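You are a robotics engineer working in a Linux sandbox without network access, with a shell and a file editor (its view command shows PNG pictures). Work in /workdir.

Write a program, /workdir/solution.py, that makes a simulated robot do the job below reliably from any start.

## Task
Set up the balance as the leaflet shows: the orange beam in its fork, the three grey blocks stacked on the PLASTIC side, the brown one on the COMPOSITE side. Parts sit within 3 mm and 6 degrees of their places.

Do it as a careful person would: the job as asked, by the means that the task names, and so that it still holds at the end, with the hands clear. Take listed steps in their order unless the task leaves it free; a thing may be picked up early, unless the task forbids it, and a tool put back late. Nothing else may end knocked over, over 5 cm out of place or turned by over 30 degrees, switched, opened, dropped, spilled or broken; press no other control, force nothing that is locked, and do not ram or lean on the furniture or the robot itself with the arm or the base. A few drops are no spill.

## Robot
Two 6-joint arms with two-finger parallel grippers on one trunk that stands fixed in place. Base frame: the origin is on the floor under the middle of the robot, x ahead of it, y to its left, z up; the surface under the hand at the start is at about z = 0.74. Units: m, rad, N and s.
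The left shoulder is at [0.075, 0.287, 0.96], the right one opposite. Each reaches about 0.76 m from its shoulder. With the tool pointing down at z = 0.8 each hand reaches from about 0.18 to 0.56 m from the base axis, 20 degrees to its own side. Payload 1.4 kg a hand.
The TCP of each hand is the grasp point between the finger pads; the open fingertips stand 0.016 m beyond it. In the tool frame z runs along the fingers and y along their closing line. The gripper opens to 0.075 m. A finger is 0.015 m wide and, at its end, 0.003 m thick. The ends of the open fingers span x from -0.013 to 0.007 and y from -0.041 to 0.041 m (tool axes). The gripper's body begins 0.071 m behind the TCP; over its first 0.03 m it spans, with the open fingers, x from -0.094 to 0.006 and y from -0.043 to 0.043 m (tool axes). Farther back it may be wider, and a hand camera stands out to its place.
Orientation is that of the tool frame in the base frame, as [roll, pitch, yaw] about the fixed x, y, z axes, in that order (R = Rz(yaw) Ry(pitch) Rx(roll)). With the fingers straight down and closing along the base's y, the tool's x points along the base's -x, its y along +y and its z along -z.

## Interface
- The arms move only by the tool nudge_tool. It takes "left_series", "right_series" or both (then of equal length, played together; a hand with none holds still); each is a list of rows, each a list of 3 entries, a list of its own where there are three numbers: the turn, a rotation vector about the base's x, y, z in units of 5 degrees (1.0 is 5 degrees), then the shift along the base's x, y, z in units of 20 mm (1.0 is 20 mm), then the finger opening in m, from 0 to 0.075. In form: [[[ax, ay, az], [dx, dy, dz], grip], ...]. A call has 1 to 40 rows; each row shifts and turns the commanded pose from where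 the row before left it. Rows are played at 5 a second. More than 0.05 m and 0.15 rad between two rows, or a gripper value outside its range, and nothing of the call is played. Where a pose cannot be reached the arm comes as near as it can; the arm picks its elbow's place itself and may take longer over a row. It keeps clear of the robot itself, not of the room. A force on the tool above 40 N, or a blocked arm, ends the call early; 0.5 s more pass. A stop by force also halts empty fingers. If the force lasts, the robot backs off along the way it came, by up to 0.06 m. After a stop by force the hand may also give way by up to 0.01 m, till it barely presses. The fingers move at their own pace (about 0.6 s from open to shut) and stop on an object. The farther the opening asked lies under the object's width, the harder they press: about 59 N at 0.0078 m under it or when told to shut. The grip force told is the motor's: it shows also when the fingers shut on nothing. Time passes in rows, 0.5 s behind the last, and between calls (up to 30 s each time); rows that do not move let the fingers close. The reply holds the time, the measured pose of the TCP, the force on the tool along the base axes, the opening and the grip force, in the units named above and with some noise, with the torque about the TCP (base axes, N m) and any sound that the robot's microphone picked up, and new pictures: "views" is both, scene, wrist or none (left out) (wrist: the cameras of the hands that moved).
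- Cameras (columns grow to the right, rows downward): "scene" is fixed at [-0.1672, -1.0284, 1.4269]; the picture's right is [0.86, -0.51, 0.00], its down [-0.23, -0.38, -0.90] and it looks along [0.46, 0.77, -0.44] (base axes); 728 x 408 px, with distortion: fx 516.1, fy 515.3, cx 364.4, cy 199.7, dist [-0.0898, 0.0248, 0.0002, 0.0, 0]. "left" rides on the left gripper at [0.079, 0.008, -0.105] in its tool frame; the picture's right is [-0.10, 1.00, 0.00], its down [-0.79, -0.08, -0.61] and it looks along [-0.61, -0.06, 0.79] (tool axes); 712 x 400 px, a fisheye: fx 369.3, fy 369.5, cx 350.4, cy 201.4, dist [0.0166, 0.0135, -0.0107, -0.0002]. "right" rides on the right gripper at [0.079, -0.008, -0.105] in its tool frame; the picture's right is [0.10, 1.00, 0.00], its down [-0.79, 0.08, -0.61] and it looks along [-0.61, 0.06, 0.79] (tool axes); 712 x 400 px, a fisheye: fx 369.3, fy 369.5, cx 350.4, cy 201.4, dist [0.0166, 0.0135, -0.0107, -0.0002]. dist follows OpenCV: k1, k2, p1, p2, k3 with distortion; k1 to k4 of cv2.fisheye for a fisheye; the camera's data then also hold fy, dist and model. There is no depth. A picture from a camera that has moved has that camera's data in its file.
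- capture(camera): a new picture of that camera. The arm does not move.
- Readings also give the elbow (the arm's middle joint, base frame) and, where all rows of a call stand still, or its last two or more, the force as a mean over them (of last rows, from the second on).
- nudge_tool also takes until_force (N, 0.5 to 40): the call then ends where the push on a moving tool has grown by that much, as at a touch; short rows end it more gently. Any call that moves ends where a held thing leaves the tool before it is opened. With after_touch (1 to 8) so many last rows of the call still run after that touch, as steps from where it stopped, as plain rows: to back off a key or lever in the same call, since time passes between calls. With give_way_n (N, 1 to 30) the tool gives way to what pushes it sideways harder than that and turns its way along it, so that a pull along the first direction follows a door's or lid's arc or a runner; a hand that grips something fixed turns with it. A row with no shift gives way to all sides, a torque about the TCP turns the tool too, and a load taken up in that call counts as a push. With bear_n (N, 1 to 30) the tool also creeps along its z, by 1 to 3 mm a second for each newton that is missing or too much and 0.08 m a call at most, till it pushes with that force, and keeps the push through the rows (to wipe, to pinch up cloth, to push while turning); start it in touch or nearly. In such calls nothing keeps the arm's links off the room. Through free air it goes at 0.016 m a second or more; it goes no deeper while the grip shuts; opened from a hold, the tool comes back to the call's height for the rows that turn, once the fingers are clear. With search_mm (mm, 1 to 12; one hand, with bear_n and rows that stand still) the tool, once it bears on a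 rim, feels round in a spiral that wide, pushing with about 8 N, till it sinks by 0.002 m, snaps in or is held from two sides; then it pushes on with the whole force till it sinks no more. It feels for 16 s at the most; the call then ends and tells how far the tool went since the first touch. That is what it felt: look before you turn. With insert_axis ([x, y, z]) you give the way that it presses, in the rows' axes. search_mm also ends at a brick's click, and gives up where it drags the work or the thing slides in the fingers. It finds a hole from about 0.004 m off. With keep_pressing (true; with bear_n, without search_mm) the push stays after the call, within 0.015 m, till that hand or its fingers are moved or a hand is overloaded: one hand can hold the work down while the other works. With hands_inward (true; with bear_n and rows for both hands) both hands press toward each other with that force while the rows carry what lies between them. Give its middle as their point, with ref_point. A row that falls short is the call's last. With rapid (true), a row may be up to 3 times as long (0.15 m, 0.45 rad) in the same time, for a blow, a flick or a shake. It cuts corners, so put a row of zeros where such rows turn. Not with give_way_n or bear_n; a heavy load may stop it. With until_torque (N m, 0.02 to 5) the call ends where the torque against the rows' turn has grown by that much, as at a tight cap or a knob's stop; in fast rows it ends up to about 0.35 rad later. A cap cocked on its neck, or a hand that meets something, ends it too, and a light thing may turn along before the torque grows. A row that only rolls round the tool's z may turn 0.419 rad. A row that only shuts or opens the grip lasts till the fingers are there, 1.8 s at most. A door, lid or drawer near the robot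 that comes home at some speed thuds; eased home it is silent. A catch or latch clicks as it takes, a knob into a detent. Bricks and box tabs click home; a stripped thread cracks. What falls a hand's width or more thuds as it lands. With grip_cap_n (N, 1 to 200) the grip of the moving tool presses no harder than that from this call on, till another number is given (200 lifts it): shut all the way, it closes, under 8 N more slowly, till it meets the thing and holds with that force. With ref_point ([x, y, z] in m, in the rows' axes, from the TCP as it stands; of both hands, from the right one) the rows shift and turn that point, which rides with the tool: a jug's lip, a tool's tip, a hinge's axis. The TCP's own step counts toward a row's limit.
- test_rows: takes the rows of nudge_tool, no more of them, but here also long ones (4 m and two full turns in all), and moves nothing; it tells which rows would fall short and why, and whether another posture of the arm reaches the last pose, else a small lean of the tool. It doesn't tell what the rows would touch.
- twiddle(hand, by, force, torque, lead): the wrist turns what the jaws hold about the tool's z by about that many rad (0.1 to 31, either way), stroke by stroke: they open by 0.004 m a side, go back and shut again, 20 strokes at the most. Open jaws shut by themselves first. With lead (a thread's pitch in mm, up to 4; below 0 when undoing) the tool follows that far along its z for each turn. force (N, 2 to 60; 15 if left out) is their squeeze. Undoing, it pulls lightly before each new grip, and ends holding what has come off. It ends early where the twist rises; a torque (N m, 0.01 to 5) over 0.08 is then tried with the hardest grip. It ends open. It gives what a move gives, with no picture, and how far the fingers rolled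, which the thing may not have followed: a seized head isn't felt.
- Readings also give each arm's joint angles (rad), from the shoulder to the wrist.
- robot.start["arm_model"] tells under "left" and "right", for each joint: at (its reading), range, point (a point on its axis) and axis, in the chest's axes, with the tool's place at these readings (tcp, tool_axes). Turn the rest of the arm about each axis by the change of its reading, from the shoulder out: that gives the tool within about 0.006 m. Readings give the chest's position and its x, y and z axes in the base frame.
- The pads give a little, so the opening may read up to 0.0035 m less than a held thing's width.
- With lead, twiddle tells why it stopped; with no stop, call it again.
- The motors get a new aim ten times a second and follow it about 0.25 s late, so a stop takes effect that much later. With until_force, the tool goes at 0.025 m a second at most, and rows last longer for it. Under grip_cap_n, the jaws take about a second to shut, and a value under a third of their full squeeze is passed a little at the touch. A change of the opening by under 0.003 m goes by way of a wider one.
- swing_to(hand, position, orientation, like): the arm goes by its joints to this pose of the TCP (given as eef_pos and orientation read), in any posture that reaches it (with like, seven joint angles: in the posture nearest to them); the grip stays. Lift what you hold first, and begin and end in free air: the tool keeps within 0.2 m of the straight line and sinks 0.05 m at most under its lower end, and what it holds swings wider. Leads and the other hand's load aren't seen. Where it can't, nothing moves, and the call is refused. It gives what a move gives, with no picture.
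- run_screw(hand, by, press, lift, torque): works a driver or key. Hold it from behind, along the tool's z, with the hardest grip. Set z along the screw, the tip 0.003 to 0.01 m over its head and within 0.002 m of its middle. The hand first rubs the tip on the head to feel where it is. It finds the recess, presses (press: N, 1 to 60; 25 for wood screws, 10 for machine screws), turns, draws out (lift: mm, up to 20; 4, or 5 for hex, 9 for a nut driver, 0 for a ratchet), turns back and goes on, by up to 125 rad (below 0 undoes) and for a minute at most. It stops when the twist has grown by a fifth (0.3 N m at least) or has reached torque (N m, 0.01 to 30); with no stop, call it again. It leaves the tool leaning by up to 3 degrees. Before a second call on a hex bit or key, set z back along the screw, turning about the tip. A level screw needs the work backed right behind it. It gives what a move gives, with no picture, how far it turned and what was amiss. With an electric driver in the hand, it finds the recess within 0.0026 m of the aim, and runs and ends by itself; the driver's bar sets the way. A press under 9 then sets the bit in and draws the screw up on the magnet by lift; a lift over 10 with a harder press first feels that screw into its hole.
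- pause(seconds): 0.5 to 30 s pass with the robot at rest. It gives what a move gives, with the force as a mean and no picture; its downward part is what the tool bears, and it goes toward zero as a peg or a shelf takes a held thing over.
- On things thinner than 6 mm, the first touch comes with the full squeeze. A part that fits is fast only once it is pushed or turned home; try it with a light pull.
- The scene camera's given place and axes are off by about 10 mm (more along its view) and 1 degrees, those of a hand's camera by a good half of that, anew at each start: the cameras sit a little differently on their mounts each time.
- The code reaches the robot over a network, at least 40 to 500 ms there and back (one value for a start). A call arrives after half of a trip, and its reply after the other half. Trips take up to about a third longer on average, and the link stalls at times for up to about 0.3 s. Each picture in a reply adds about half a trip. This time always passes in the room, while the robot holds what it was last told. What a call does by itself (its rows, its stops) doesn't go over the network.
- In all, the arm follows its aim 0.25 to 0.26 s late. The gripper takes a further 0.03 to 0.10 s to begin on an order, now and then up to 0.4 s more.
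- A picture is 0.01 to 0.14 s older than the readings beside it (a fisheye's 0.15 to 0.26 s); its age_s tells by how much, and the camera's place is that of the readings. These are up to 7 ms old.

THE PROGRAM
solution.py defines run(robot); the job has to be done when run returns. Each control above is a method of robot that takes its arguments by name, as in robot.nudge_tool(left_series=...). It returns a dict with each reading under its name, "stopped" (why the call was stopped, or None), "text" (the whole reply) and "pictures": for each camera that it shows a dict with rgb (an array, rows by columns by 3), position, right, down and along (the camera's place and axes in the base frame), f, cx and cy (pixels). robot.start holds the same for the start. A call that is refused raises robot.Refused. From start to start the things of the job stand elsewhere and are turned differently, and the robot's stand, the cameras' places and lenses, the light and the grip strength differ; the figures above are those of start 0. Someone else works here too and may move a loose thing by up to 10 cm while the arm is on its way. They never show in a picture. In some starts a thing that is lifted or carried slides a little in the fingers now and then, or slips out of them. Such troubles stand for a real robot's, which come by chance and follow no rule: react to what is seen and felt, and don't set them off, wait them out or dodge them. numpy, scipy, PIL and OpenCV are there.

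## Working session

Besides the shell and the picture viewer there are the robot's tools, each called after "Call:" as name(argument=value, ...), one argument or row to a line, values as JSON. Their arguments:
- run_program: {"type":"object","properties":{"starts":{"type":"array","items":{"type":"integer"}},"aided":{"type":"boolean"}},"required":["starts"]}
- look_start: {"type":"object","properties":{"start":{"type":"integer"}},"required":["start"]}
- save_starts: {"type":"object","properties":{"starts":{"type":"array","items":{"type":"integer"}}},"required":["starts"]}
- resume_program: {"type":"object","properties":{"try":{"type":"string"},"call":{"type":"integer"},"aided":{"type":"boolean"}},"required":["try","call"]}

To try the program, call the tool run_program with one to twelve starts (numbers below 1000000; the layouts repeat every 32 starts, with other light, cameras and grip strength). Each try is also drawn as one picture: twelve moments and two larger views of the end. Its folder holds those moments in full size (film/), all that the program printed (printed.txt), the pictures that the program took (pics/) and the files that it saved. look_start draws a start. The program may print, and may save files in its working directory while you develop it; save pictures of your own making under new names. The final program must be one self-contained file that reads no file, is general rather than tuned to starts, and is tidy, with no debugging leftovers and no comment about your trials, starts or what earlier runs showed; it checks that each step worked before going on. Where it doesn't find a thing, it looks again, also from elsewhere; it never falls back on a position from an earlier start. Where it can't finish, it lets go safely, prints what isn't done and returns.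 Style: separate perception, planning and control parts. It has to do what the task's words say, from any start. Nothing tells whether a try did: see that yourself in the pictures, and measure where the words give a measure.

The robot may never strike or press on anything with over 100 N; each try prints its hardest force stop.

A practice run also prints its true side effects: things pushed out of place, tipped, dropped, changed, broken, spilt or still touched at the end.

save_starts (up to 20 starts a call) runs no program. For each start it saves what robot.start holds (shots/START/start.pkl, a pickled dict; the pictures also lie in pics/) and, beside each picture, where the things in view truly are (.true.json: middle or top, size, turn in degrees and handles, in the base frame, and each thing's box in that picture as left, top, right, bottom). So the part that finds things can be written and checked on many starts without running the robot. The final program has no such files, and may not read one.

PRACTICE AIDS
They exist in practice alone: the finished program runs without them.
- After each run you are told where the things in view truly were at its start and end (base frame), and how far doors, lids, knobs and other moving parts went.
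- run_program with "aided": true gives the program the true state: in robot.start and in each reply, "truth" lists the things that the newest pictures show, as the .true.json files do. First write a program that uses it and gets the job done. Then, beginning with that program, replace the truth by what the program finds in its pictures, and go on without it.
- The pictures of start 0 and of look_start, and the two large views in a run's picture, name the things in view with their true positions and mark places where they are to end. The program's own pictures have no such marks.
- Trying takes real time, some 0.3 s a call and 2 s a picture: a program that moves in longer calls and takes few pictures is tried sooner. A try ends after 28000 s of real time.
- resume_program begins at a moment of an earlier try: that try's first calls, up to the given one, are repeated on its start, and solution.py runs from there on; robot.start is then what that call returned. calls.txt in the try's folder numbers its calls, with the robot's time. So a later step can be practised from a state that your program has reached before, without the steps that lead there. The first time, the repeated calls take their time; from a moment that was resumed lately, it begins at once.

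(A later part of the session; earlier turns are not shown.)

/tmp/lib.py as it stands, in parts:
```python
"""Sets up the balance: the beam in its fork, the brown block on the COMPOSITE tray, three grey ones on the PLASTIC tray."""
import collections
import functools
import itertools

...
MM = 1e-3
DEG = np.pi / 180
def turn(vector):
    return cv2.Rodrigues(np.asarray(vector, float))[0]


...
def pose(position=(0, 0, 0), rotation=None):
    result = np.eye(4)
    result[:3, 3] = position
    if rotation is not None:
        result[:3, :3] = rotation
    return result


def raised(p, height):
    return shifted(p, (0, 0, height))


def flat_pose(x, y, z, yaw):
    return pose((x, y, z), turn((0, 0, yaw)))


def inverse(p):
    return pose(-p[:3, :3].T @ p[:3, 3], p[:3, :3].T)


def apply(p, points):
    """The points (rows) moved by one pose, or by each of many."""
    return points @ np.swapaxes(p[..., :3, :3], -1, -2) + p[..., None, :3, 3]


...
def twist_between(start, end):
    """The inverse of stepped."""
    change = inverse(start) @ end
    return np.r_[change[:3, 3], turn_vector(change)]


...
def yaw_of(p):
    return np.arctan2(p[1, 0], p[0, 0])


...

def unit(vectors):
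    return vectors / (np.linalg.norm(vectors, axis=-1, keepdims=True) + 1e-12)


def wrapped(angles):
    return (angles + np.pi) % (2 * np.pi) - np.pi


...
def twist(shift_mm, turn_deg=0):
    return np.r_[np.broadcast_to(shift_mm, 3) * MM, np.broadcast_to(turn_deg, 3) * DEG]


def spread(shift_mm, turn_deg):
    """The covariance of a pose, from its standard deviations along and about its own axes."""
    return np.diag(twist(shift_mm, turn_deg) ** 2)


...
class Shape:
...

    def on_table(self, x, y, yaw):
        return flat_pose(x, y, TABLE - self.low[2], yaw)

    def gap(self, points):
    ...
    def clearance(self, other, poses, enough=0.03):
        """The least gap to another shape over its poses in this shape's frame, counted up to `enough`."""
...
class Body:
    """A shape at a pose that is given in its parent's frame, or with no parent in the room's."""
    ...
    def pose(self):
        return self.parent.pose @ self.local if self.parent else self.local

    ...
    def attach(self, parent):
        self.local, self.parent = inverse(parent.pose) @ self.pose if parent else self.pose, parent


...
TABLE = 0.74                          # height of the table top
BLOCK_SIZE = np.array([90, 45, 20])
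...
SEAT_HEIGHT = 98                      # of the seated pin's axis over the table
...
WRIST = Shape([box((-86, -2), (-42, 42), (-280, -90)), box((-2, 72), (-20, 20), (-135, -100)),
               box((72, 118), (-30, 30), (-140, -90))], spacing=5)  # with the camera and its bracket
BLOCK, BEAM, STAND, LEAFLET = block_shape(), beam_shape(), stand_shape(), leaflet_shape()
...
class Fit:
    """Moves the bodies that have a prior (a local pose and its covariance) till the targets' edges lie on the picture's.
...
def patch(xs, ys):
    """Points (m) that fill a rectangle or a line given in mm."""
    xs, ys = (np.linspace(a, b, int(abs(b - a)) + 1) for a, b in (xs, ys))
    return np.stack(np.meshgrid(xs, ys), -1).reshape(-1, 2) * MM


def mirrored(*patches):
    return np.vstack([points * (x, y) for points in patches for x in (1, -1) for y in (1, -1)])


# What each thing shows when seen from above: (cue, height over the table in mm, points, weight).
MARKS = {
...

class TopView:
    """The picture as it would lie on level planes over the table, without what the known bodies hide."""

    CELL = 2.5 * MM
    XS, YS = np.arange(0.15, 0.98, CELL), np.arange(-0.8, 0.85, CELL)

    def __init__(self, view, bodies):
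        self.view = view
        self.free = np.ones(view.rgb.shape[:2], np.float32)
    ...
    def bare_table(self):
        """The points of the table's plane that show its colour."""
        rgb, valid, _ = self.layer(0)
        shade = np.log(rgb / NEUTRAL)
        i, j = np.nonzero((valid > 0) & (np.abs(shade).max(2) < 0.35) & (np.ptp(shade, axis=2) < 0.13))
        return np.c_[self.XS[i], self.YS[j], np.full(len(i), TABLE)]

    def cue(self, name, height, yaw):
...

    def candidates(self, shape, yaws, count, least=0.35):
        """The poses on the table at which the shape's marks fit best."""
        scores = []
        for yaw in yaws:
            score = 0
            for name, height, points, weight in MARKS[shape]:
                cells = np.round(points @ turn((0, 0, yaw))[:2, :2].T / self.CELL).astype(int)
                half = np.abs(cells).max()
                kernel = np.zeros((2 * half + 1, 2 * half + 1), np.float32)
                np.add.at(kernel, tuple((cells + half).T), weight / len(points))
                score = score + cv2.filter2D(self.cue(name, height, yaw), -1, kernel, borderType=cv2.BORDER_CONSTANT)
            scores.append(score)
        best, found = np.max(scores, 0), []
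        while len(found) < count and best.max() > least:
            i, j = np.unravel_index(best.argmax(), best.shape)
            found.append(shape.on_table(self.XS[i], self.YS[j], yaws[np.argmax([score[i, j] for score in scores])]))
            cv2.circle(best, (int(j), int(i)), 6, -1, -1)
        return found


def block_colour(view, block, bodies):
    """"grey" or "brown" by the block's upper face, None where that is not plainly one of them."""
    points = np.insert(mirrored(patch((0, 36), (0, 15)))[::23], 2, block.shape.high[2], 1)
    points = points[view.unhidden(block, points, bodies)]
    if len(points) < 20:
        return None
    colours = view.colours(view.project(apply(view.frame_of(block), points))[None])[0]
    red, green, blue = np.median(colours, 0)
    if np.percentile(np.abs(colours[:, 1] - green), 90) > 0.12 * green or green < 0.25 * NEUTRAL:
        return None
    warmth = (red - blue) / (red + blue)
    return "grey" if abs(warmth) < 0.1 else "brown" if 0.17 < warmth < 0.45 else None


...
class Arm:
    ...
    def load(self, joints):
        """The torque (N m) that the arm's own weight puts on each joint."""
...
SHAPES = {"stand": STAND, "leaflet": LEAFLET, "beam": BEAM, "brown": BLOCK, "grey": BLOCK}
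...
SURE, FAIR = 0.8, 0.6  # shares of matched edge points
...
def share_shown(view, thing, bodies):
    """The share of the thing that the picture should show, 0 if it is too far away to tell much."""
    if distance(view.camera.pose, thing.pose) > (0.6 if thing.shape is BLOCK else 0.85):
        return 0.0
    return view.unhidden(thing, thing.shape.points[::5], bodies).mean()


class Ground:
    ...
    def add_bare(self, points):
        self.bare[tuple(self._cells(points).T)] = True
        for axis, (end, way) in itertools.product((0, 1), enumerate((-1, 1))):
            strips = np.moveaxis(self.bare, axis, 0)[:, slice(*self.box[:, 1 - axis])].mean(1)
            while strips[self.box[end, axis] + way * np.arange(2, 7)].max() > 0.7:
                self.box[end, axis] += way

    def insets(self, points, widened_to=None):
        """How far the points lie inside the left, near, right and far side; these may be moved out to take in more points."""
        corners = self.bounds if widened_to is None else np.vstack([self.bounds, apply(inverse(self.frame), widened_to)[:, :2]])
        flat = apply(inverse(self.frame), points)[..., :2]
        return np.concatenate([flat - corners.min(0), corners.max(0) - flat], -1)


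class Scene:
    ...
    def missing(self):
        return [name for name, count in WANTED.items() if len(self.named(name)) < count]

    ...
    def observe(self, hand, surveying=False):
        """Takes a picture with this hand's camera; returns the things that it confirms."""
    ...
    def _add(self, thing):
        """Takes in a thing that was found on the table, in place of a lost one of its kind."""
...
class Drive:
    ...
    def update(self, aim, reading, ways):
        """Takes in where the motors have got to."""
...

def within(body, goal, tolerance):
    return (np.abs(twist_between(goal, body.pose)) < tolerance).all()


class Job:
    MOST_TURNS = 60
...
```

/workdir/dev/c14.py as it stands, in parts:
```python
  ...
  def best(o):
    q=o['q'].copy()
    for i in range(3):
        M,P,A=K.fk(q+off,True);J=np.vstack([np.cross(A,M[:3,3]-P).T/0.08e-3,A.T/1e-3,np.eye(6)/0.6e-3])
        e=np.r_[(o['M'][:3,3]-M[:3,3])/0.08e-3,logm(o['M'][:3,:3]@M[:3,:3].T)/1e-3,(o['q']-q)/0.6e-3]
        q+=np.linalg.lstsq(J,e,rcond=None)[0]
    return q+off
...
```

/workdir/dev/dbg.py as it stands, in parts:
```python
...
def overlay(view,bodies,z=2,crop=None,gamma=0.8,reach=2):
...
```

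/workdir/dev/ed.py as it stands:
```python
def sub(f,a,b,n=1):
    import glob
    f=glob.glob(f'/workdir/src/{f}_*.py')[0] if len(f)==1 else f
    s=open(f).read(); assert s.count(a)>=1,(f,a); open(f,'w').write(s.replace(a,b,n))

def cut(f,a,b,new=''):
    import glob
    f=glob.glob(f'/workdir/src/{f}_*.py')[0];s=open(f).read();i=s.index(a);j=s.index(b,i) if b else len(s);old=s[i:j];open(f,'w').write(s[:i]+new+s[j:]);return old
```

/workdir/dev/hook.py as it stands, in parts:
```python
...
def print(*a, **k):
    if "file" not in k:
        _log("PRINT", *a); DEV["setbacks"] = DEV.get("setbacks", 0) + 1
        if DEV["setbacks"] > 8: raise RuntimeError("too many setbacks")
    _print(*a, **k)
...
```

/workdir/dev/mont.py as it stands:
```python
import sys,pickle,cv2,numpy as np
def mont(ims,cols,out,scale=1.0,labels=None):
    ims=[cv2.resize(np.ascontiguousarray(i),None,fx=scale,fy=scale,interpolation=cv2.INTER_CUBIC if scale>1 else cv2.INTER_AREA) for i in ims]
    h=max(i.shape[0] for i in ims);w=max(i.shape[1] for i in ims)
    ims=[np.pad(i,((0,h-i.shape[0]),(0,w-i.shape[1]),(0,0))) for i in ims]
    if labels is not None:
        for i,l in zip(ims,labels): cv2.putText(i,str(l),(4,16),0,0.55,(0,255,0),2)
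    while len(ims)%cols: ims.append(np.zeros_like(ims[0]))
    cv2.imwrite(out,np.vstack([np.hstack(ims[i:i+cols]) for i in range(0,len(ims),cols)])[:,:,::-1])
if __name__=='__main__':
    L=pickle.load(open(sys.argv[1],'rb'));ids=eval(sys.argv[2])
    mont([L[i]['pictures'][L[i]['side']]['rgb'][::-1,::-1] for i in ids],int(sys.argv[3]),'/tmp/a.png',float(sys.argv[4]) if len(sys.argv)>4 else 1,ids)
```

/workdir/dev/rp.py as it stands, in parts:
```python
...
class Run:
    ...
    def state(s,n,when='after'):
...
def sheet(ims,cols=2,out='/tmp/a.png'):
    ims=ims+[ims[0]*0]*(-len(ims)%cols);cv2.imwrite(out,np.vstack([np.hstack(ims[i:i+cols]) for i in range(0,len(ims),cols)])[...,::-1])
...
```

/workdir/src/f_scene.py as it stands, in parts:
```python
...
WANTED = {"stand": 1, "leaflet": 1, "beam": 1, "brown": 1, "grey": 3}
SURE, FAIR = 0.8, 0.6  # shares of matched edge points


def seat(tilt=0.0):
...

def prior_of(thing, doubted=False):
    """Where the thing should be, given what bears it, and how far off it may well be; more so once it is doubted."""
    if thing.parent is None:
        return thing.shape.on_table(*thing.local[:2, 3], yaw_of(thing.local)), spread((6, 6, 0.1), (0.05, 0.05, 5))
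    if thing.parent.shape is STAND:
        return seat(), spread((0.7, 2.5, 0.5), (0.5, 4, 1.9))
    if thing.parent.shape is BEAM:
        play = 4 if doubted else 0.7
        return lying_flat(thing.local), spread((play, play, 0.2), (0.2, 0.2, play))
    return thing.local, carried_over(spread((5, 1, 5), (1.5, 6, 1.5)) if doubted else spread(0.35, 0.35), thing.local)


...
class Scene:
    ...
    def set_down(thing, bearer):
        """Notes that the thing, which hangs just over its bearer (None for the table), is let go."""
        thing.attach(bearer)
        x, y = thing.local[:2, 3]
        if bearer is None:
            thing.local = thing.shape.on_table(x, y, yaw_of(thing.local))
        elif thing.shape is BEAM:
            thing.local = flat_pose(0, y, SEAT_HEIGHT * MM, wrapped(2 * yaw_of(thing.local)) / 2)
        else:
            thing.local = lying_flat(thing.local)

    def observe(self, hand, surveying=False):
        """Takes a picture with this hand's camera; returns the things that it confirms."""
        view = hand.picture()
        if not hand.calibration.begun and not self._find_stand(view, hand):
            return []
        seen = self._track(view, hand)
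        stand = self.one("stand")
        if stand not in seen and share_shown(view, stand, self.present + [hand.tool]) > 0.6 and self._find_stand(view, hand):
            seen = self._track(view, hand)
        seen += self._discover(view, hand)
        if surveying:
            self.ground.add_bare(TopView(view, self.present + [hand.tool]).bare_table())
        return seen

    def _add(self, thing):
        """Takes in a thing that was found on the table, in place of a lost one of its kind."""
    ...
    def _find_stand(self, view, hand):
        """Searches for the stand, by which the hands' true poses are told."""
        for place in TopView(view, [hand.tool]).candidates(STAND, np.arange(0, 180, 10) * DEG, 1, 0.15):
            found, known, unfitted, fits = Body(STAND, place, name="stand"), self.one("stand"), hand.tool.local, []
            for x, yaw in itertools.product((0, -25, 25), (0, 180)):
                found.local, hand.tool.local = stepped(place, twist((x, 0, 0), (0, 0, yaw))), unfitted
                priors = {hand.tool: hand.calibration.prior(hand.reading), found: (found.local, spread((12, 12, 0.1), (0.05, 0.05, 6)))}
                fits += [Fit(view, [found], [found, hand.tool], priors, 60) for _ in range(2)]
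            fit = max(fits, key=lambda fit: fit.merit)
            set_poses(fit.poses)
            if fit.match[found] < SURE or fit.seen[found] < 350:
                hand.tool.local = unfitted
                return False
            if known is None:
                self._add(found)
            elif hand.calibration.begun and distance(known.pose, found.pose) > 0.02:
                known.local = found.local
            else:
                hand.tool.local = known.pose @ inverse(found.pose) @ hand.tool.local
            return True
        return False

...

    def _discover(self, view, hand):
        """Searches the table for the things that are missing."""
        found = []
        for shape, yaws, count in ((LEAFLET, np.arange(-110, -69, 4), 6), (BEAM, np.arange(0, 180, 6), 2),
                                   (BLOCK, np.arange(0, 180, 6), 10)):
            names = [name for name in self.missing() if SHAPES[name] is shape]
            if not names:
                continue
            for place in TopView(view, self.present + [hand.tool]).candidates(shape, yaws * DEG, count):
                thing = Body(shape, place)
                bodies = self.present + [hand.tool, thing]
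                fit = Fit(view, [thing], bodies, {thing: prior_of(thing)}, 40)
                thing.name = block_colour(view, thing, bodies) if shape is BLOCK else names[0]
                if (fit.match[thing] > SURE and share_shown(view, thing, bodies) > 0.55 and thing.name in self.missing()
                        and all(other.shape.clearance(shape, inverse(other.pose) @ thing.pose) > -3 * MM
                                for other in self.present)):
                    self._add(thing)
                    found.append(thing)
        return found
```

View /tmp/a.png

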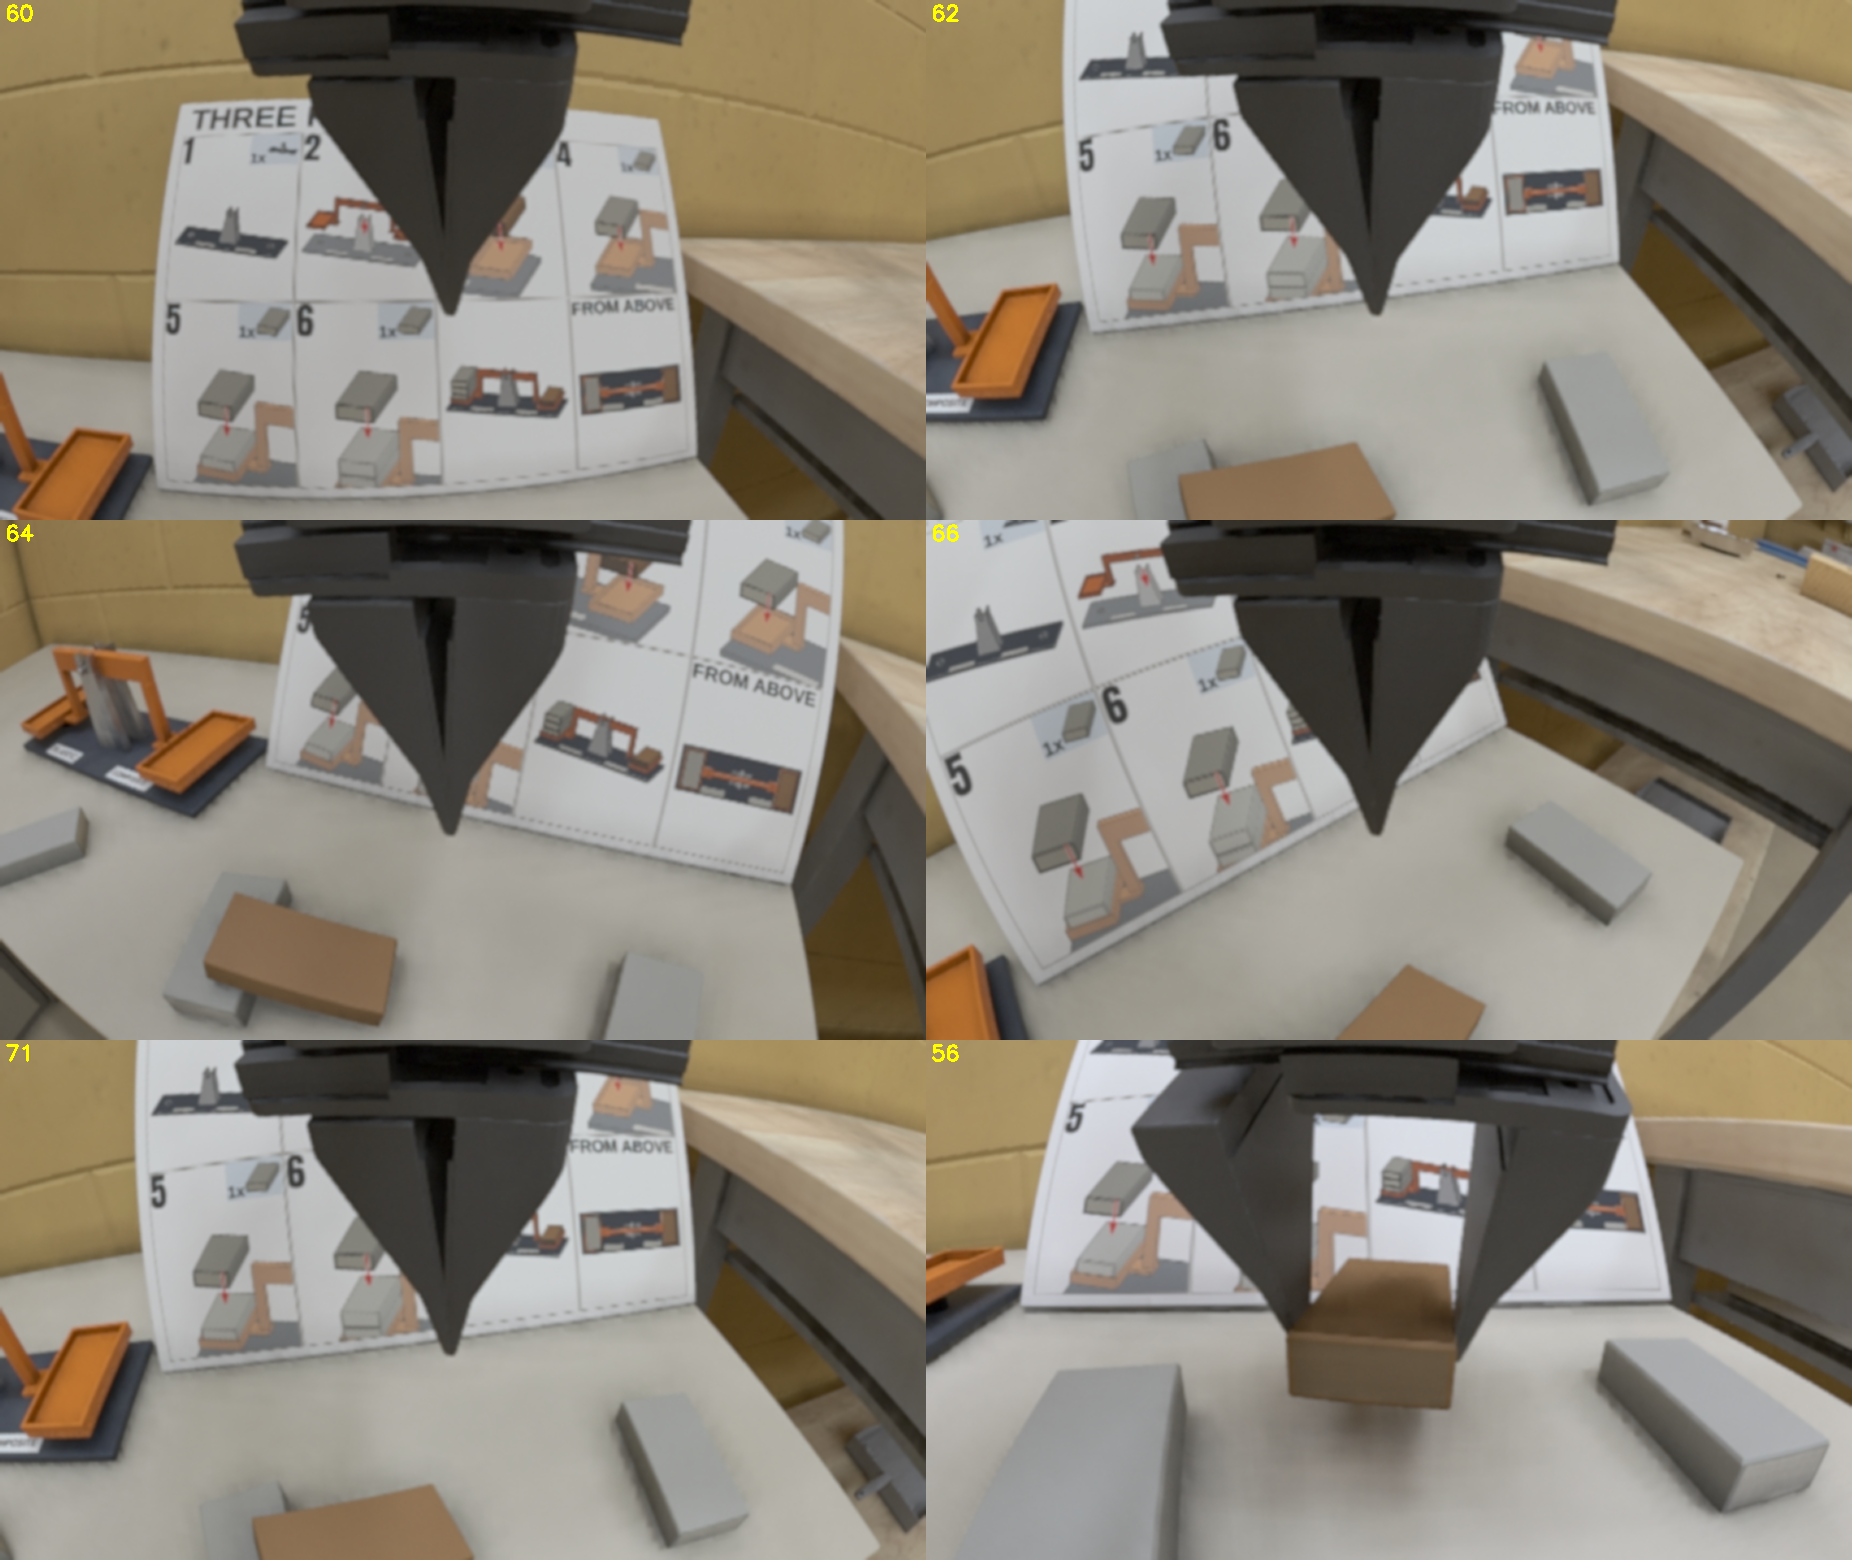

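```bash
cd /workdir/dev && export OMP_NUM_THREADS=1 && python p6.py 5 2>&1 | grep -A22 -E "^(HIGH|FAIL).*(grey|brown)" | cut -c1-150 | grep -v "None None" | head -70
```

```text
HIGH left grey [[ 328.86 -142.35  789.76]
 [ 444.33   67.71  828.59]] room [0.81 1.08] gap [25, 8] head [-88, -3]
   via [ 328.86 -142.35  909.76] [444.33  67.71 909.76]
   rise 0 ret 0 False [ 328.86 -142.35  789.76] None
   rise 0 ret 0.1 True None [358.76 119.46 843.59]
   rise 0.03 ret 0 False [ 328.86 -142.35  819.76] None
   rise 0.03 ret 0.1 True None [358.76 119.46 843.59]
   rise 0.05 ret 0 False [ 328.86 -142.35  839.76] None
   rise 0.05 ret 0.1 True None [358.76 119.46 843.59]
   rise 0.08 ret 0 False [ 328.86 -142.35  869.76] None
   rise 0.08 ret 0.1 True None [358.76 119.46 869.76]
   rise 0.12 ret 0 False [ 328.86 -142.35  909.76] [444.33  67.71 909.76] room 0.57 gap 27 room 0.57 gap 19
   rise 0.12 ret 0.04 False [ 327.46 -102.37  909.76] [404.34  66.93 909.76] room 0.78 gap 27 room 0.78 gap 18
   rise 0.12 ret 0.1 True None [358.76 119.46 909.76]
--
HIGH right grey [[ 396.1  -480.93  789.76]
 [ 444.33   66.32  848.54]] room [0.5  0.65] gap [25, 11] head [-108, -3]
   via [ 396.1  -480.93  959.76] [444.33  66.32 959.76]
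   rise 0 ret 0 False [ 396.1  -480.93  789.76] None
   rise 0 ret 0.04 False [ 408.46 -442.88  789.76] None
   rise 0 ret 0.1 False [ 427.   -385.82  789.76] None
   rise 0 ret 0.1 True [ 308.04 -433.53  789.76] None
   rise 0.03 ret 0 False [ 396.1  -480.93  819.76] None
   rise 0.03 ret 0.04 False [ 408.46 -442.88  819.76] None
   rise 0.03 ret 0.1 False [ 427.   -385.82  819.76] None
   rise 0.03 ret 0.1 True [ 308.04 -433.53  819.76] None
   rise 0.05 ret 0 False [ 396.1  -480.93  839.76] None
   rise 0.05 ret 0.04 False [ 408.46 -442.88  839.76] None
   rise 0.05 ret 0.1 False [ 427.   -385.82  839.76] None
   rise 0.05 ret 0.1 True [ 308.04 -433.53  839.76] None
   rise 0.08 ret 0 False [ 396.1  -480.93  869.76] None
   rise 0.08 ret 0.04 False [ 408.46 -442.88  869.76] None
   rise 0.08 ret 0.1 False [ 427.   -385.82  869.76] None
   rise 0.08 ret 0.1 True [ 308.04 -433.53  869.76] None
   rise 0.12 ret 0 False [ 396.1  -480.93  909.76] [444.33  66.32 909.76] room 0.39 gap 0 room 0.39 gap 0
   rise 0.12 ret 0.04 False [ 408.46 -442.88  909.76] [404.34  65.53 909.76] room 0.30 gap 18 room 0.30 gap 21
   rise 0.12 ret 0.1 False [ 427.   -385.82  909.76] None
   rise 0.12 ret 0.1 True [ 308.04 -433.53  909.76] None
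--
HIGH left grey [[318.86 -27.35 789.76]
 [444.33  64.92 868.49]] room [1.14 1.  ] gap [25, 14] head [-88, -3]
   via [318.86 -27.35 909.76] [444.33  64.92 909.76]
   rise 0 ret 0 False [318.86 -27.35 789.76] None
   rise 0 ret 0.04 False [317.46  12.63 789.76] None
   rise 0 ret 0.1 False [315.37  72.59 789.76] None
   rise 0 ret 0.1 True None [359.03 117.12 883.49]
   rise 0.03 ret 0 False [318.86 -27.35 819.76] None
   rise 0.03 ret 0.04 False [317.46  12.63 819.76] None
   rise 0.03 ret 0.1 False [315.37  72.59 819.76] None
   rise 0.03 ret 0.1 True None [359.03 117.12 883.49]
   rise 0.05 ret 0 False [318.86 -27.35 839.76] None
   rise 0.05 ret 0.04 False [317.46  12.63 839.76] None
   rise 0.05 ret 0.1 False [315.37  72.59 839.76] None
   rise 0.05 ret 0.1 True None [359.03 117.12 883.49]
   rise 0.08 ret 0 False [318.86 -27.35 869.76] None
   rise 0.08 ret 0.04 False [317.46  12.63 869.76] None
   rise 0.08 ret 0.1 False [315.37  72.59 869.76] None
   rise 0.08 ret 0.1 True None [359.03 117.12 883.49]
   rise 0.12 ret 0 False [318.86 -27.35 909.76] [444.33  64.92 909.76] room 0.90 gap 27 room 0.90 gap 16
   rise 0.12 ret 0.04 False [317.46  12.63 909.76] [404.34  64.13 909.76] room 0.92 gap 27 room 0.92 gap 17
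   rise 0.12 ret 0.1 False [315.37  72.59 909.76] None
   rise 0.12 ret 0.1 True None [359.03 117.12 909.76]
```

```bash
cd /workdir/dev && export OMP_NUM_THREADS=1 && cat > /tmp/x.py <<'E'
import json,numpy as np,cv2
c=json.load(open('/workdir/start0/pics/000_scene.json'));print({k:c[k] for k in c if k not in('things',)})
K=np.array([[c['f'],0,c['cx']],[0,c['fy'],c['cy']],[0,0,1]]);R=np.array([c['right'],c['down'],c['along']]).T
def ray(u,v): 
    p=cv2.undistortPoints(np.array([[[u,v]]],float),K,np.array(c['dist']))[0,0];return R@np.r_[p,1]
o=np.array(c['position'])
for z in (0.8,0.85,0.9,0.93):
    print(z,[np.round(o+ray(u,v)*(z-o[2])/ray(u,v)[2],3) for u,v in((272,297),(356,325),(213,366),(290,247))])
E
python /tmp/x.py
```

```text
{'position': [-0.1672, -1.0284, 1.4269], 'right': [0.8603, -0.5098, 0.0], 'down': [-0.2261, -0.3814, -0.8963], 'along': [0.457, 0.7711, -0.4434], 'f': 516.1, 'cx': 364.4, 'cy': 199.7, 'fy': 515.3, 'dist': [-0.0898, 0.0248, 0.0002, 0.0, 0], 'model': 'radial', 'age_s': 0.041}
0.8 [array([ 0.098, -0.221,  0.8  ]), array([ 0.2  , -0.379,  0.8  ]), array([-0.06, -0.35,  0.8 ]), array([ 0.205, -0.063,  0.8  ])]
0.85 [array([ 0.076, -0.285,  0.85 ]), array([ 0.17 , -0.431,  0.85 ]), array([-0.068, -0.404,  0.85 ]), array([ 0.175, -0.14 ,  0.85 ])]
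0.9 [array([ 0.055, -0.35 ,  0.9  ]), array([ 0.141, -0.483,  0.9  ]), array([-0.077, -0.458,  0.9  ]), array([ 0.145, -0.217,  0.9  ])]
0.93 [array([ 0.043, -0.388,  0.93 ]), array([ 0.124, -0.514,  0.93 ]), array([-0.082, -0.491,  0.93 ]), array([ 0.127, -0.263,  0.93 ])]
```

```bash
cd /workdir/dev && export OMP_NUM_THREADS=1 && cat > /tmp/x.py <<'E'
import sys;sys.path.insert(0,'/workdir/dev')
from rp import *
for d in sorted(glob.glob('/workdir/runs/01[78]*')):
    n=d.split('/')[-1]
    if n=='018_start20' or not os.path.exists(d+'/dev.pkl'): continue
    R=Run(n);S=next(t for o in R.obs for t in (o['truth'] or []) if 'stand' in t['name'])
    out=n
    for o in (R.obs[5],R.obs[len(R.obs)//2],R.obs[-1]):
        A=o['after'];est=next(t[1] for t in A['things'] if t[0]=='stand');T=flat_pose(*S['centre'][:2],TABLE,S['yaw']*DEG)@inverse(est)
        sh=np.array([[.075,.287,0],[.075,-.287,0]])
        e=sh+np.array([[*h['cal'][0][18:],0] for h in A['hands']])
        if o is R.obs[5]: out+=f" raw {(apply(T,sh)-sh)[:,0]*1e3}"
        out+=f" | {(apply(T,e)-sh)[:,:2].ravel().round(3)*1e3}"
    print(out)
E
python /tmp/x.py; grep -h REPLY /workdir/runs/01[5-8]*/log.txt | sed -E 's/^ *[0-9]+ +[0-9.]+ //; s/[0-9.]+/N/g' | cut -c1-200 | sort | uniq -c | sort -rn | head -20
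```

```text
017_start0 raw [18.32 -4.2 ] | [ 1.  1.  2. -0.] | [ 2.  2.  1. -1.] | [ 5.  1.  1. -1.]
017_start1 raw [-30.25 -35.54] | [10.  1. -7. -1.] | [10. -1. -7. -1.] | [11. -2. -5. -3.]
017_start10 raw [24.62 18.83] | [-10.   4.   7.   1.] | [-7. -1.  4.  3.] | [-7.  0.  4.  3.]
017_start13 raw [5.97 4.98] | [ -8.  -0. -17.   0.] | [ -7.  -1. -17.   4.] | [ -6.  -1. -15.   4.]
017_start2 raw [-2.75 37.34] | [-3.  0. -3. -1.] | [-2.  1. -5.  0.] | [-0.  2. -6.  0.]
017_start24 raw [6.38 3.87] | [-6. -1. 17. -2.] | [-5. -1. 19.  0.] | [-4. -2. 19. -3.]
017_start3 raw [ 9.44 37.6 ] | [13.  1. -8. -1.] | [15.  3. -6.  1.] | [16.  4. -4. -1.]
017_start5 raw [ -4.99 -58.02] | [ 6. -1.  1.  2.] | [ 6. -2.  2.  1.] | [ 7. -4.  1.  0.]
018_start12 raw [ -7.29 -39.36] | [ 5. -3. 16. -3.] | [ 6. -3. 17.  0.] | [ 7. -3. 16. -0.]
018_start18 raw [45.11 75.95] | [-16.   1.  -3.  -2.] | [-15.   1.  -7.  -0.] | [-16.   4.  -6.   1.]
018_start23 raw [-9.82  1.65] | [12.  1.  9. -2.] | [7. 3. 6. 4.] | [7. 3. 5. 3.]
018_start4 raw [10.53 76.53] | [-0. -0. 15.  3.] | [ 4.  6. 14.  3.] | [ 4.  5. 15.  2.]
018_start7 raw [ -5.64 -26.25] | [ 5. -1. -4. -1.] | [ 7. -2. -3. -2.] | [ 7. -2. -1. -4.]
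018_start8 raw [ 1.33 -2.59] | [ 5.  0. -8.  5.] | [ 6. -1. -8.  8.] | [ 8. -0. -7.  4.]
018_start9 raw [1.19 2.12] | [-3. -2.  7. -3.] | [ 0. -1.  8.  1.] | [ 1. -1.  7.  2.]
    940   REPLY None ['stops so far: N']
     18   REPLY None ['the left forearm leant on something, up to N N', 'stops so far: N']
      7   REPLY stopped in row N (right hand): the arm was blocked; the commanded pose is now the measured one ['stops so far: N', 'stopped in row N (right hand): the arm was blocked; the commanded pose is no
      6   REPLY stopped in row N (left hand): the arm was blocked; the commanded pose is now the measured one ['the left forearm leant on something, up to N N', 'stops so far: N', 'stopped in row N (left hand
      6   REPLY None ['left hand out of reach, approached as far as the arm can: row N (row N: joint N at its end (N is at the shoulder); short by N m and N rad)', 'stops so far: N']
      3   REPLY stopped in row N (right hand): the held thing left the tool; the commanded pose is now the measured one ['stopped in row N (right hand): the held thing left the tool; the commanded pose is now
      3   REPLY stopped in row N (left hand): the held thing left the tool; the commanded pose is now the measured one ['stopped in row N (left hand): the held thing left the tool; the commanded pose is now t
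      3   REPLY None ['right hand out of reach, approached as far as the arm can: row N (row N: joint N at its end (N is at the shoulder); short by N m and N rad)', 'stops so far: N']
```

```bash
cd /workdir/dev && export OMP_NUM_THREADS=1 && cat > /tmp/x.py <<'E'
import sys;sys.path.insert(0,'/workdir/dev')
from rp import *
for d in sorted(glob.glob('/workdir/runs/01[5678]*')):
    n=d.split('/')[-1]
    if n=='018_start20' or not os.path.exists(d+'/dev.pkl'): continue
    R=Run(n);S=next(t for o in R.obs for t in (o['truth'] or []) if 'stand' in t['name']);L=[]
    for o in R.obs[3:]:
        A=o['after'];est=next(t[1] for t in A['things'] if t[0]=='stand');T=flat_pose(*S['centre'][:2],TABLE,S['yaw']*DEG)@inverse(est)
        p=apply(T@A['hands'][o['side']=='right']['tool'],WRIST.corners);q=p[p[:,2]<0.87]
        if len(q): L.append((*(q[q[:,0].argmin()]*1e3).round(),o['n']))
    print(n,[tuple(int(x) for x in l) for l in sorted(L)[:2]])
E
python /tmp/x.py; grep "arm was blocked" /workdir/runs/01[5-8]*/log.txt | grep PRINT | cut -c1-120
```

```text
016_start0 [(208, -374, 852, 77), (213, -373, 852, 79)]
016_start1 [(246, -56, 849, 56), (250, -60, 849, 85)]
016_start10 [(264, 143, 855, 167), (270, 528, 848, 23)]
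016_start13 [(207, -299, 843, 56), (207, -298, 868, 59)]
016_start2 [(229, 95, 843, 582), (229, 97, 843, 551)]
016_start24 [(239, 435, 851, 23), (250, -94, 854, 191)]
016_start3 [(224, -229, 869, 259), (224, -227, 868, 187)]
016_start5 [(183, -235, 866, 186), (185, -233, 867, 79)]
017_start0 [(162, 147, 851, 94), (163, 149, 851, 92)]
017_start1 [(270, -271, 855, 60), (270, -12, 854, 86)]
017_start10 [(267, 147, 854, 79), (273, 524, 848, 23)]
017_start13 [(173, 11, 853, 127), (180, 12, 855, 129)]
017_start2 [(214, -125, 856, 104), (225, -186, 856, 50)]
017_start24 [(239, -107, 853, 136), (240, 465, 850, 42)]
017_start3 [(192, -346, 851, 175), (194, -352, 851, 177)]
017_start5 [(216, 36, 854, 129), (216, 42, 842, 96)]
018_start12 [(206, 23, 854, 110), (206, 39, 863, 108)]
018_start18 [(267, -106, 853, 134), (267, -63, 864, 132)]
018_start23 [(289, 16, 797, 52), (290, 101, 798, 81)]
018_start4 [(201, -503, 856, 209), (204, -314, 852, 76)]
018_start7 [(187, 9, 848, 94), (187, 9, 866, 97)]
018_start8 [(163, -128, 853, 149), (169, -133, 852, 147)]
018_start9 [(160, -46, 853, 124), (172, -50, 813, 127)]
/workdir/runs/016_start2/log.txt: 647 1078.6 PRINT Setback: the right arm was stopped (stopped in row 7 (right hand): th
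/workdir/runs/016_start2/log.txt: 670 1114.0 PRINT Setback: the right arm was stopped (stopped in row 7 (right hand): th
/workdir/runs/016_start2/log.txt: 692 1148.1 PRINT Setback: the right arm was stopped (stopped in row 7 (right hand): th
/workdir/runs/016_start2/log.txt: 714 1182.1 PRINT Setback: the right arm was stopped (stopped in row 7 (right hand): th
/workdir/runs/016_start2/log.txt: 735 1215.0 PRINT Setback: the right arm was stopped (stopped in row 7 (right hand): th
/workdir/runs/016_start2/log.txt: 758 1251.2 PRINT Setback: the right arm was stopped (stopped in row 7 (right hand): th
/workdir/runs/016_start2/log.txt: 780 1285.8 PRINT Setback: the right arm was stopped (stopped in row 7 (right hand): th
/workdir/runs/018_start20/log.txt:  68  200.7 PRINT Setback: the left arm was stopped (stopped in row 9 (left hand): the
/workdir/runs/018_start20/log.txt: 207  610.5 PRINT Setback: the left arm was stopped (stopped in row 8 (left hand): the
/workdir/runs/018_start20/log.txt: 656 1923.5 PRINT Setback: the left arm was stopped (stopped in row 8 (left hand): the
/workdir/runs/018_start20/log.txt:1322 3880.6 PRINT Setback: the left arm was stopped (stopped in row 8 (left hand): the
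/workdir/runs/018_start20/log.txt:1492 4401.1 PRINT Setback: the left arm was stopped (stopped in row 8 (left hand): the
/workdir/runs/018_start20/log.txt:1638 4850.5 PRINT Setback: the left arm was stopped (stopped in row 8 (left hand): the
```

```bash
cd /workdir && cp -r src bak/src_6 && grep -h "inhand" runs/01[78]*/log.txt | sed -E 's/.*inhand \[ *//; s/\]//' | python -c "
import sys,numpy as np
A=np.array([[float(x) for x in l.split()] for l in sys.stdin]);print(len(A),np.percentile(np.abs(A),[50,90,99,100],axis=0))"
cat > /tmp/e.py <<'E'
import sys;sys.path.insert(0,'/workdir/dev')
from ed import *
# geometry
sub('a','import collections\n','import collections\nimport contextlib\n')
sub('a','''def unit(vectors):''','''def within(body, goal, tolerance):
    return (np.abs(twist_between(goal, body.pose)) < tolerance).all()


def unit(vectors):''')
sub('i','''def within(body, goal, tolerance):
    return (np.abs(twist_between(goal, body.pose)) < tolerance).all()


''','')
sub('a','''    def on_table(self, x, y, yaw):
        return flat_pose(x, y, TABLE - self.low[2], yaw)
''','''    def on_table(self, x, y, yaw, stance=(0, 0, 0)):
        """The pose at which the shape touches the table, first turned by the stance (a rotation vector in degrees)."""
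        leaning = turn(np.multiply(stance, DEG))
        return flat_pose(x, y, TABLE - (self.corners @ leaning[2]).min(), yaw) @ pose(rotation=leaning)
''')
# marks by stance
cut('d','# What each thing shows','class TopView','''def block_marks(length, width, height):
    x, y = length / 2, width / 2
    return [("edge along x", height, mirrored(patch((0, x - 5), (y, y))), 0.5),
            ("edge along y", height, mirrored(patch((x, x), (0, y - 4.5))), 0.5),
            ("edge", height, mirrored(patch((0, x - 9), (0, y - 8.5))), -0.7)]


UPRIGHT = (0, 0, 0)

# What each shape shows from above in each of its stances: (cue, height over the table in mm, points, weight).
MARKS = {
    (BLOCK, UPRIGHT): block_marks(*BLOCK_SIZE),
    (BLOCK, (90, 0, 0)): block_marks(*BLOCK_SIZE[[0, 2, 1]]),
    (BLOCK, (0, 90, 0)): block_marks(*BLOCK_SIZE[::-1]),
    (BEAM, UPRIGHT): [("orange", 8, mirrored(patch((102, 148), (0, 45))), 0.7),
                      ("orange", 76, mirrored(patch((0, 80), (0, 4))), 0.3),
                      ("orange", 8, mirrored(patch((160, 170), (0, 60)), patch((100, 160), (58, 68))), -0.4)],
    (BEAM, (113, 0, 0)): [("orange", 24, patch((-80, 80), (-10, 6)), 0.4),
                          ("orange", 24, patch((-60, 60), (-35, -22)), -0.3)]
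    + [("orange", height, patch((end * 102, end * 148), (y, y)), 0.15) for end in (1, -1) for height, y in ((25, 70), (75, 50))],
    (STAND, UPRIGHT): [("navy", 10, mirrored(patch((0, 155), (0, 50))), 1.0),
                       ("navy", 10, mirrored(patch((0, 190), (65, 85)), patch((170, 190), (0, 65))), -0.7)],
    (LEAFLET, UPRIGHT): [("edge along x", 0, patch((-205, 205), (0, 0)), 0.4)]
    + [("edge along y", height, patch((x, x), (0.58 * height - 5, 0.58 * height + 5)), 0.075)
       for x in (-210, 210) for height in (15, 45, 75, 105)],
}


''')
sub('d','''    def candidates(self, shape, yaws, count, least=0.35):
        """The poses on the table at which the shape's marks fit best."""''','''    def candidates(self, shape, yaws, count, least=0.35, stance=UPRIGHT, lift=0):
        """The poses on the table, or so many mm over it, at which the shape's marks fit best."""''')
sub('d','MARKS[shape]','MARKS[shape, stance]')
sub('d','self.cue(name, height, yaw), -1, kernel, borderType=cv2.BORDER_CONSTANT)','self.cue(name, height + lift, yaw), -1, kernel, borderType=cv2.BORDER_CONSTANT)')
sub('d','''            found.append(shape.on_table(self.XS[i], self.YS[j], yaws[np.argmax([score[i, j] for score in scores])]))
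''','''            yaw = yaws[np.argmax([score[i, j] for score in scores])]
            found.append(raised(shape.on_table(self.XS[i], self.YS[j], yaw, stance), lift * MM))
''')
sub('d','''by the block's upper face, None where that is not plainly one of them."""
    points = np.insert(mirrored(patch((0, 36), (0, 15)))[::23], 2, block.shape.high[2], 1)
''','''by the block's uppermost face, None where that is not plainly one of them."""
    up = np.abs(block.pose[2, :3]).argmax()
    points = np.insert(mirrored(patch((0, 36), (0, 36)))[::53] / (50 * MM), up, np.sign(block.pose[2, up]), 1) * BLOCK.high
''')
E
python /tmp/e.py; python - <<'E'
import sys;sys.path.insert(0,'/workdir/dev')
from dbg import *
globals().update(load('d'))
for st in((113,0,0),):
    T=BEAM.on_table(0,0,0,st)
    for s in BEAM.solids[:5]: p=(apply(T,s.corners)-(0,0,TABLE))*1e3;print(p.min(0),p.max(0))
E
```

```text
740 [[1.    0.1   0.7   0.3   0.3   0.3  ]
 [2.41  0.3   2.01  0.9   0.9   0.7  ]
 [5.6   0.861 6.061 1.683 4.961 1.3  ]
 [6.4   1.5   6.2   2.7   9.    1.8  ]]
[-86.5  -12.08  12.37] [86.5  12.08 30.17]
[ -4.   -11.71   0.45] [ 4.   11.71 42.09]
[74.5   8.17 20.97] [86.5  64.55 52.44]
[74.5  57.91 36.79] [98.5  70.97 60.45]
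[98.5 37.   0. ] [151.5   85.42  94.51]
```

```bash
cd /workdir && cat > /tmp/e.py <<'E'
import sys;sys.path.insert(0,'/workdir/dev')
from ed import *
sub('d','("orange", 24, patch((-80, 80), (-10, 6)), 0.4)','("orange", 27, patch((-80, 80), (-9, 9)), 0.4)')
sub('d','("orange", 24, patch((-60, 60), (-35, -22)), -0.3)','("orange", 27, patch((-60, 60), (-40, -25)), -0.3)')
sub('d','((25, 70), (75, 50))','((25, 52), (75, 73))')
sub('f','''def prior_of(thing, doubted=False):
    """Where the thing should be, given what bears it, and how far off it may well be; more so once it is doubted."""
    if thing.parent is None:
        return thing.shape.on_table(*thing.local[:2, 3], yaw_of(thing.local)), spread((6, 6, 0.1), (0.05, 0.05, 5))
''','''def flat_on_table(thing):
    return thing.shape.on_table(*thing.pose[:2, 3], yaw_of(thing.pose))


def is_askew(thing):
    """Whether a loose thing lies other than upright on the table, as it may after a fall."""
    return thing.parent is None and not within(thing, flat_on_table(thing), twist(5, 3))


def prior_of(thing, doubted=False):
    """Where the thing should be, given what bears it, and how far off it may well be; more so once it is doubted."""
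    if is_askew(thing):
        return thing.local, spread(4, 3) if doubted else spread(1.5, 1)
    if thing.parent is None:
        return flat_on_table(thing), spread((6, 6, 0.1), (0.05, 0.05, 5))
''')
sub('f','''        thing.attach(bearer)
        x, y = thing.local[:2, 3]
        if bearer is None:
            thing.local = thing.shape.on_table(x, y, yaw_of(thing.local))
        elif thing.shape is BEAM:
            thing.local = flat_pose(0, y, SEAT_HEIGHT * MM, wrapped(2 * yaw_of(thing.local)) / 2)
''','''        thing.attach(bearer)
        if bearer is None:
            thing.local = flat_on_table(thing)
        elif thing.shape is BEAM:
            thing.local = flat_pose(0, thing.local[1, 3], SEAT_HEIGHT * MM, wrapped(2 * yaw_of(thing.local)) / 2)
''')
sub('f','''    def observe(self, hand, surveying=False):
        """Takes a picture with this hand's camera; returns the things that it confirms."""
''','''    def observe(self, hand, surveying=False):
        """Takes a picture with this hand's camera; returns the things that it confirms. A survey looks at all there is."""
''')
sub('f','''        seen += self._discover(view, hand)
        if surveying:
            self.ground.add_bare(TopView(view, self.present + [hand.tool]).bare_table())
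        return seen
''','''        seen += self._discover(view, hand)
        if surveying:
            self.ground.add_bare(TopView(view, self.present + [hand.tool]).bare_table())
            seen += self._discover_fallen(view, hand)
        return seen
''')
cut('f','    def _discover(self',None,'''    def _admit(self, thing, match, view, hand):
        """Takes in a fitted thing if the picture bears it out, one like it is missing and it could lie there."""
        bodies = self.present + [hand.tool, thing]
        if thing.shape is BLOCK:
            thing.name = block_colour(view, thing, bodies)
        if match < SURE or thing.name not in self.missing() or share_shown(view, thing, bodies) < 0.55:
            return False
        gaps = {other: other.shape.clearance(thing.shape, inverse(other.pose) @ thing.pose) for other in self.things}
        height = apply(thing.pose, thing.shape.corners)[:, 2].min() - TABLE
        if min(height, *(gaps[other] for other in self.present)) < -4 * MM or min(height, *gaps.values()) > 5 * MM:
            return False
        self._add(thing)
        return True

    def _discover(self, view, hand):
        """Searches for the missing things, upright on the table."""
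        found = []
        for name, yaws, count in (("leaflet", np.arange(-110, -69, 4) * DEG, 6), ("beam", ALL_YAWS, 2), ("grey", ALL_YAWS, 10)):
            shape = SHAPES[name]
            if shape in map(SHAPES.get, self.missing()):
                for place in TopView(view, self.present + [hand.tool]).candidates(shape, yaws, count):
                    thing = Body(shape, place, name=name)
                    fit = Fit(view, [thing], self.present + [hand.tool, thing], {thing: prior_of(thing)}, 40)
                    found += [thing] if self._admit(thing, fit.match[thing], view, hand) else []
        return found

    def _discover_fallen(self, view, hand):
        """Searches for the things that were lost, in any stance and also on top of others."""
        top, fits = TopView(view, self.present + [hand.tool]), []
        lost = {thing.shape: thing.name for thing in self.things if thing.lost}
        for shape, stance in (key for key in MARKS if key[0] in lost):
            yaws = np.r_[ALL_YAWS, ALL_YAWS + np.pi] if shape is BEAM and stance != UPRIGHT else ALL_YAWS
            for lift in (0, 12, 25, 40, 60, 85) if stance == UPRIGHT else (0, 12):
                for place in top.candidates(shape, yaws, 3, 0.25, stance, lift):
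                    if self.ground.insets(place[None, :3, 3]).min() > -0.03:
                        thing = Body(shape, place, name=lost[shape])
                        for tilt in (15, 6):
                            prior = thing.local, spread(8, tilt)
                            fit = Fit(view, [thing], self.present + [hand.tool, thing], {thing: prior}, 80)
                        fits.append((fit.merit, fit.match[thing], thing))
        fits.sort(key=lambda fit: -fit[0])
        return [thing for _, match, thing in fits if self._admit(thing, match, view, hand)]
''')
sub('f','''SURE, FAIR = 0.8, 0.6  # shares of matched edge points
''','''SURE, FAIR = 0.8, 0.6  # shares of matched edge points
ALL_YAWS = np.arange(0, 180, 6) * DEG
''')
sub('f','candidates(STAND, np.arange(0, 180, 10) * DEG, 1, 0.15)','candidates(STAND, np.arange(0, 180, 10) * DEG, 1, 0.15)')
E
python /tmp/e.py; cd dev; export OMP_NUM_THREADS=1; cat > d1.py <<'E'
from rp import *
R=Run(sys.argv[1]);ims=[]
for n in eval(sys.argv[2]):
    sc,h=R.state(n,'before');t0=time.time();seen=sc.observe(h,True)
    print(n,round(time.time()-t0),[(t.name,'askew' if is_askew(t) else '',(t.pose[:3,3]*1e3).round().tolist(),round(np.degrees(np.arccos(t.pose[2,2])))) for t in seen],sc.missing())
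    im=np.ascontiguousarray(overlay(R.view,sc.present+[h.tool],1.3,gamma=0.7));cv2.putText(im,str(n),(5,20),0,0.7,(255,255,0),2);ims.append(im)
sheet(ims)
E
python d1.py 018_start20 "[62,64,66,73]"
```

```text
62 14 [('stand', '', [652.0, -98.0, 740.0], 0), ('beam', '', [650.0, -97.0, 838.0], 1), ('grey', '', [534.0, -584.0, 750.0], 0)] ['brown']
64 15 [('stand', '', [652.0, -98.0, 740.0], 0), ('grey', '', [507.0, -145.0, 750.0], 0), ('beam', '', [650.0, -98.0, 838.0], 0), ('grey', '', [534.0, -585.0, 750.0], 0), ('brown', 'askew', [521.0, -411.0, 761.0], 17)] ['grey']
66 16 [('grey', '', [535.0, -586.0, 750.0], 0)] ['brown', 'grey']
73 17 [('stand', '', [652.0, -98.0, 740.0], 0), ('grey', '', [508.0, -146.0, 750.0], 0), ('beam', '', [650.0, -98.0, 838.0], 0), ('grey', '', [534.0, -585.0, 750.0], 0), ('brown', 'askew', [521.0, -411.0, 761.0], 17)] ['grey']
```

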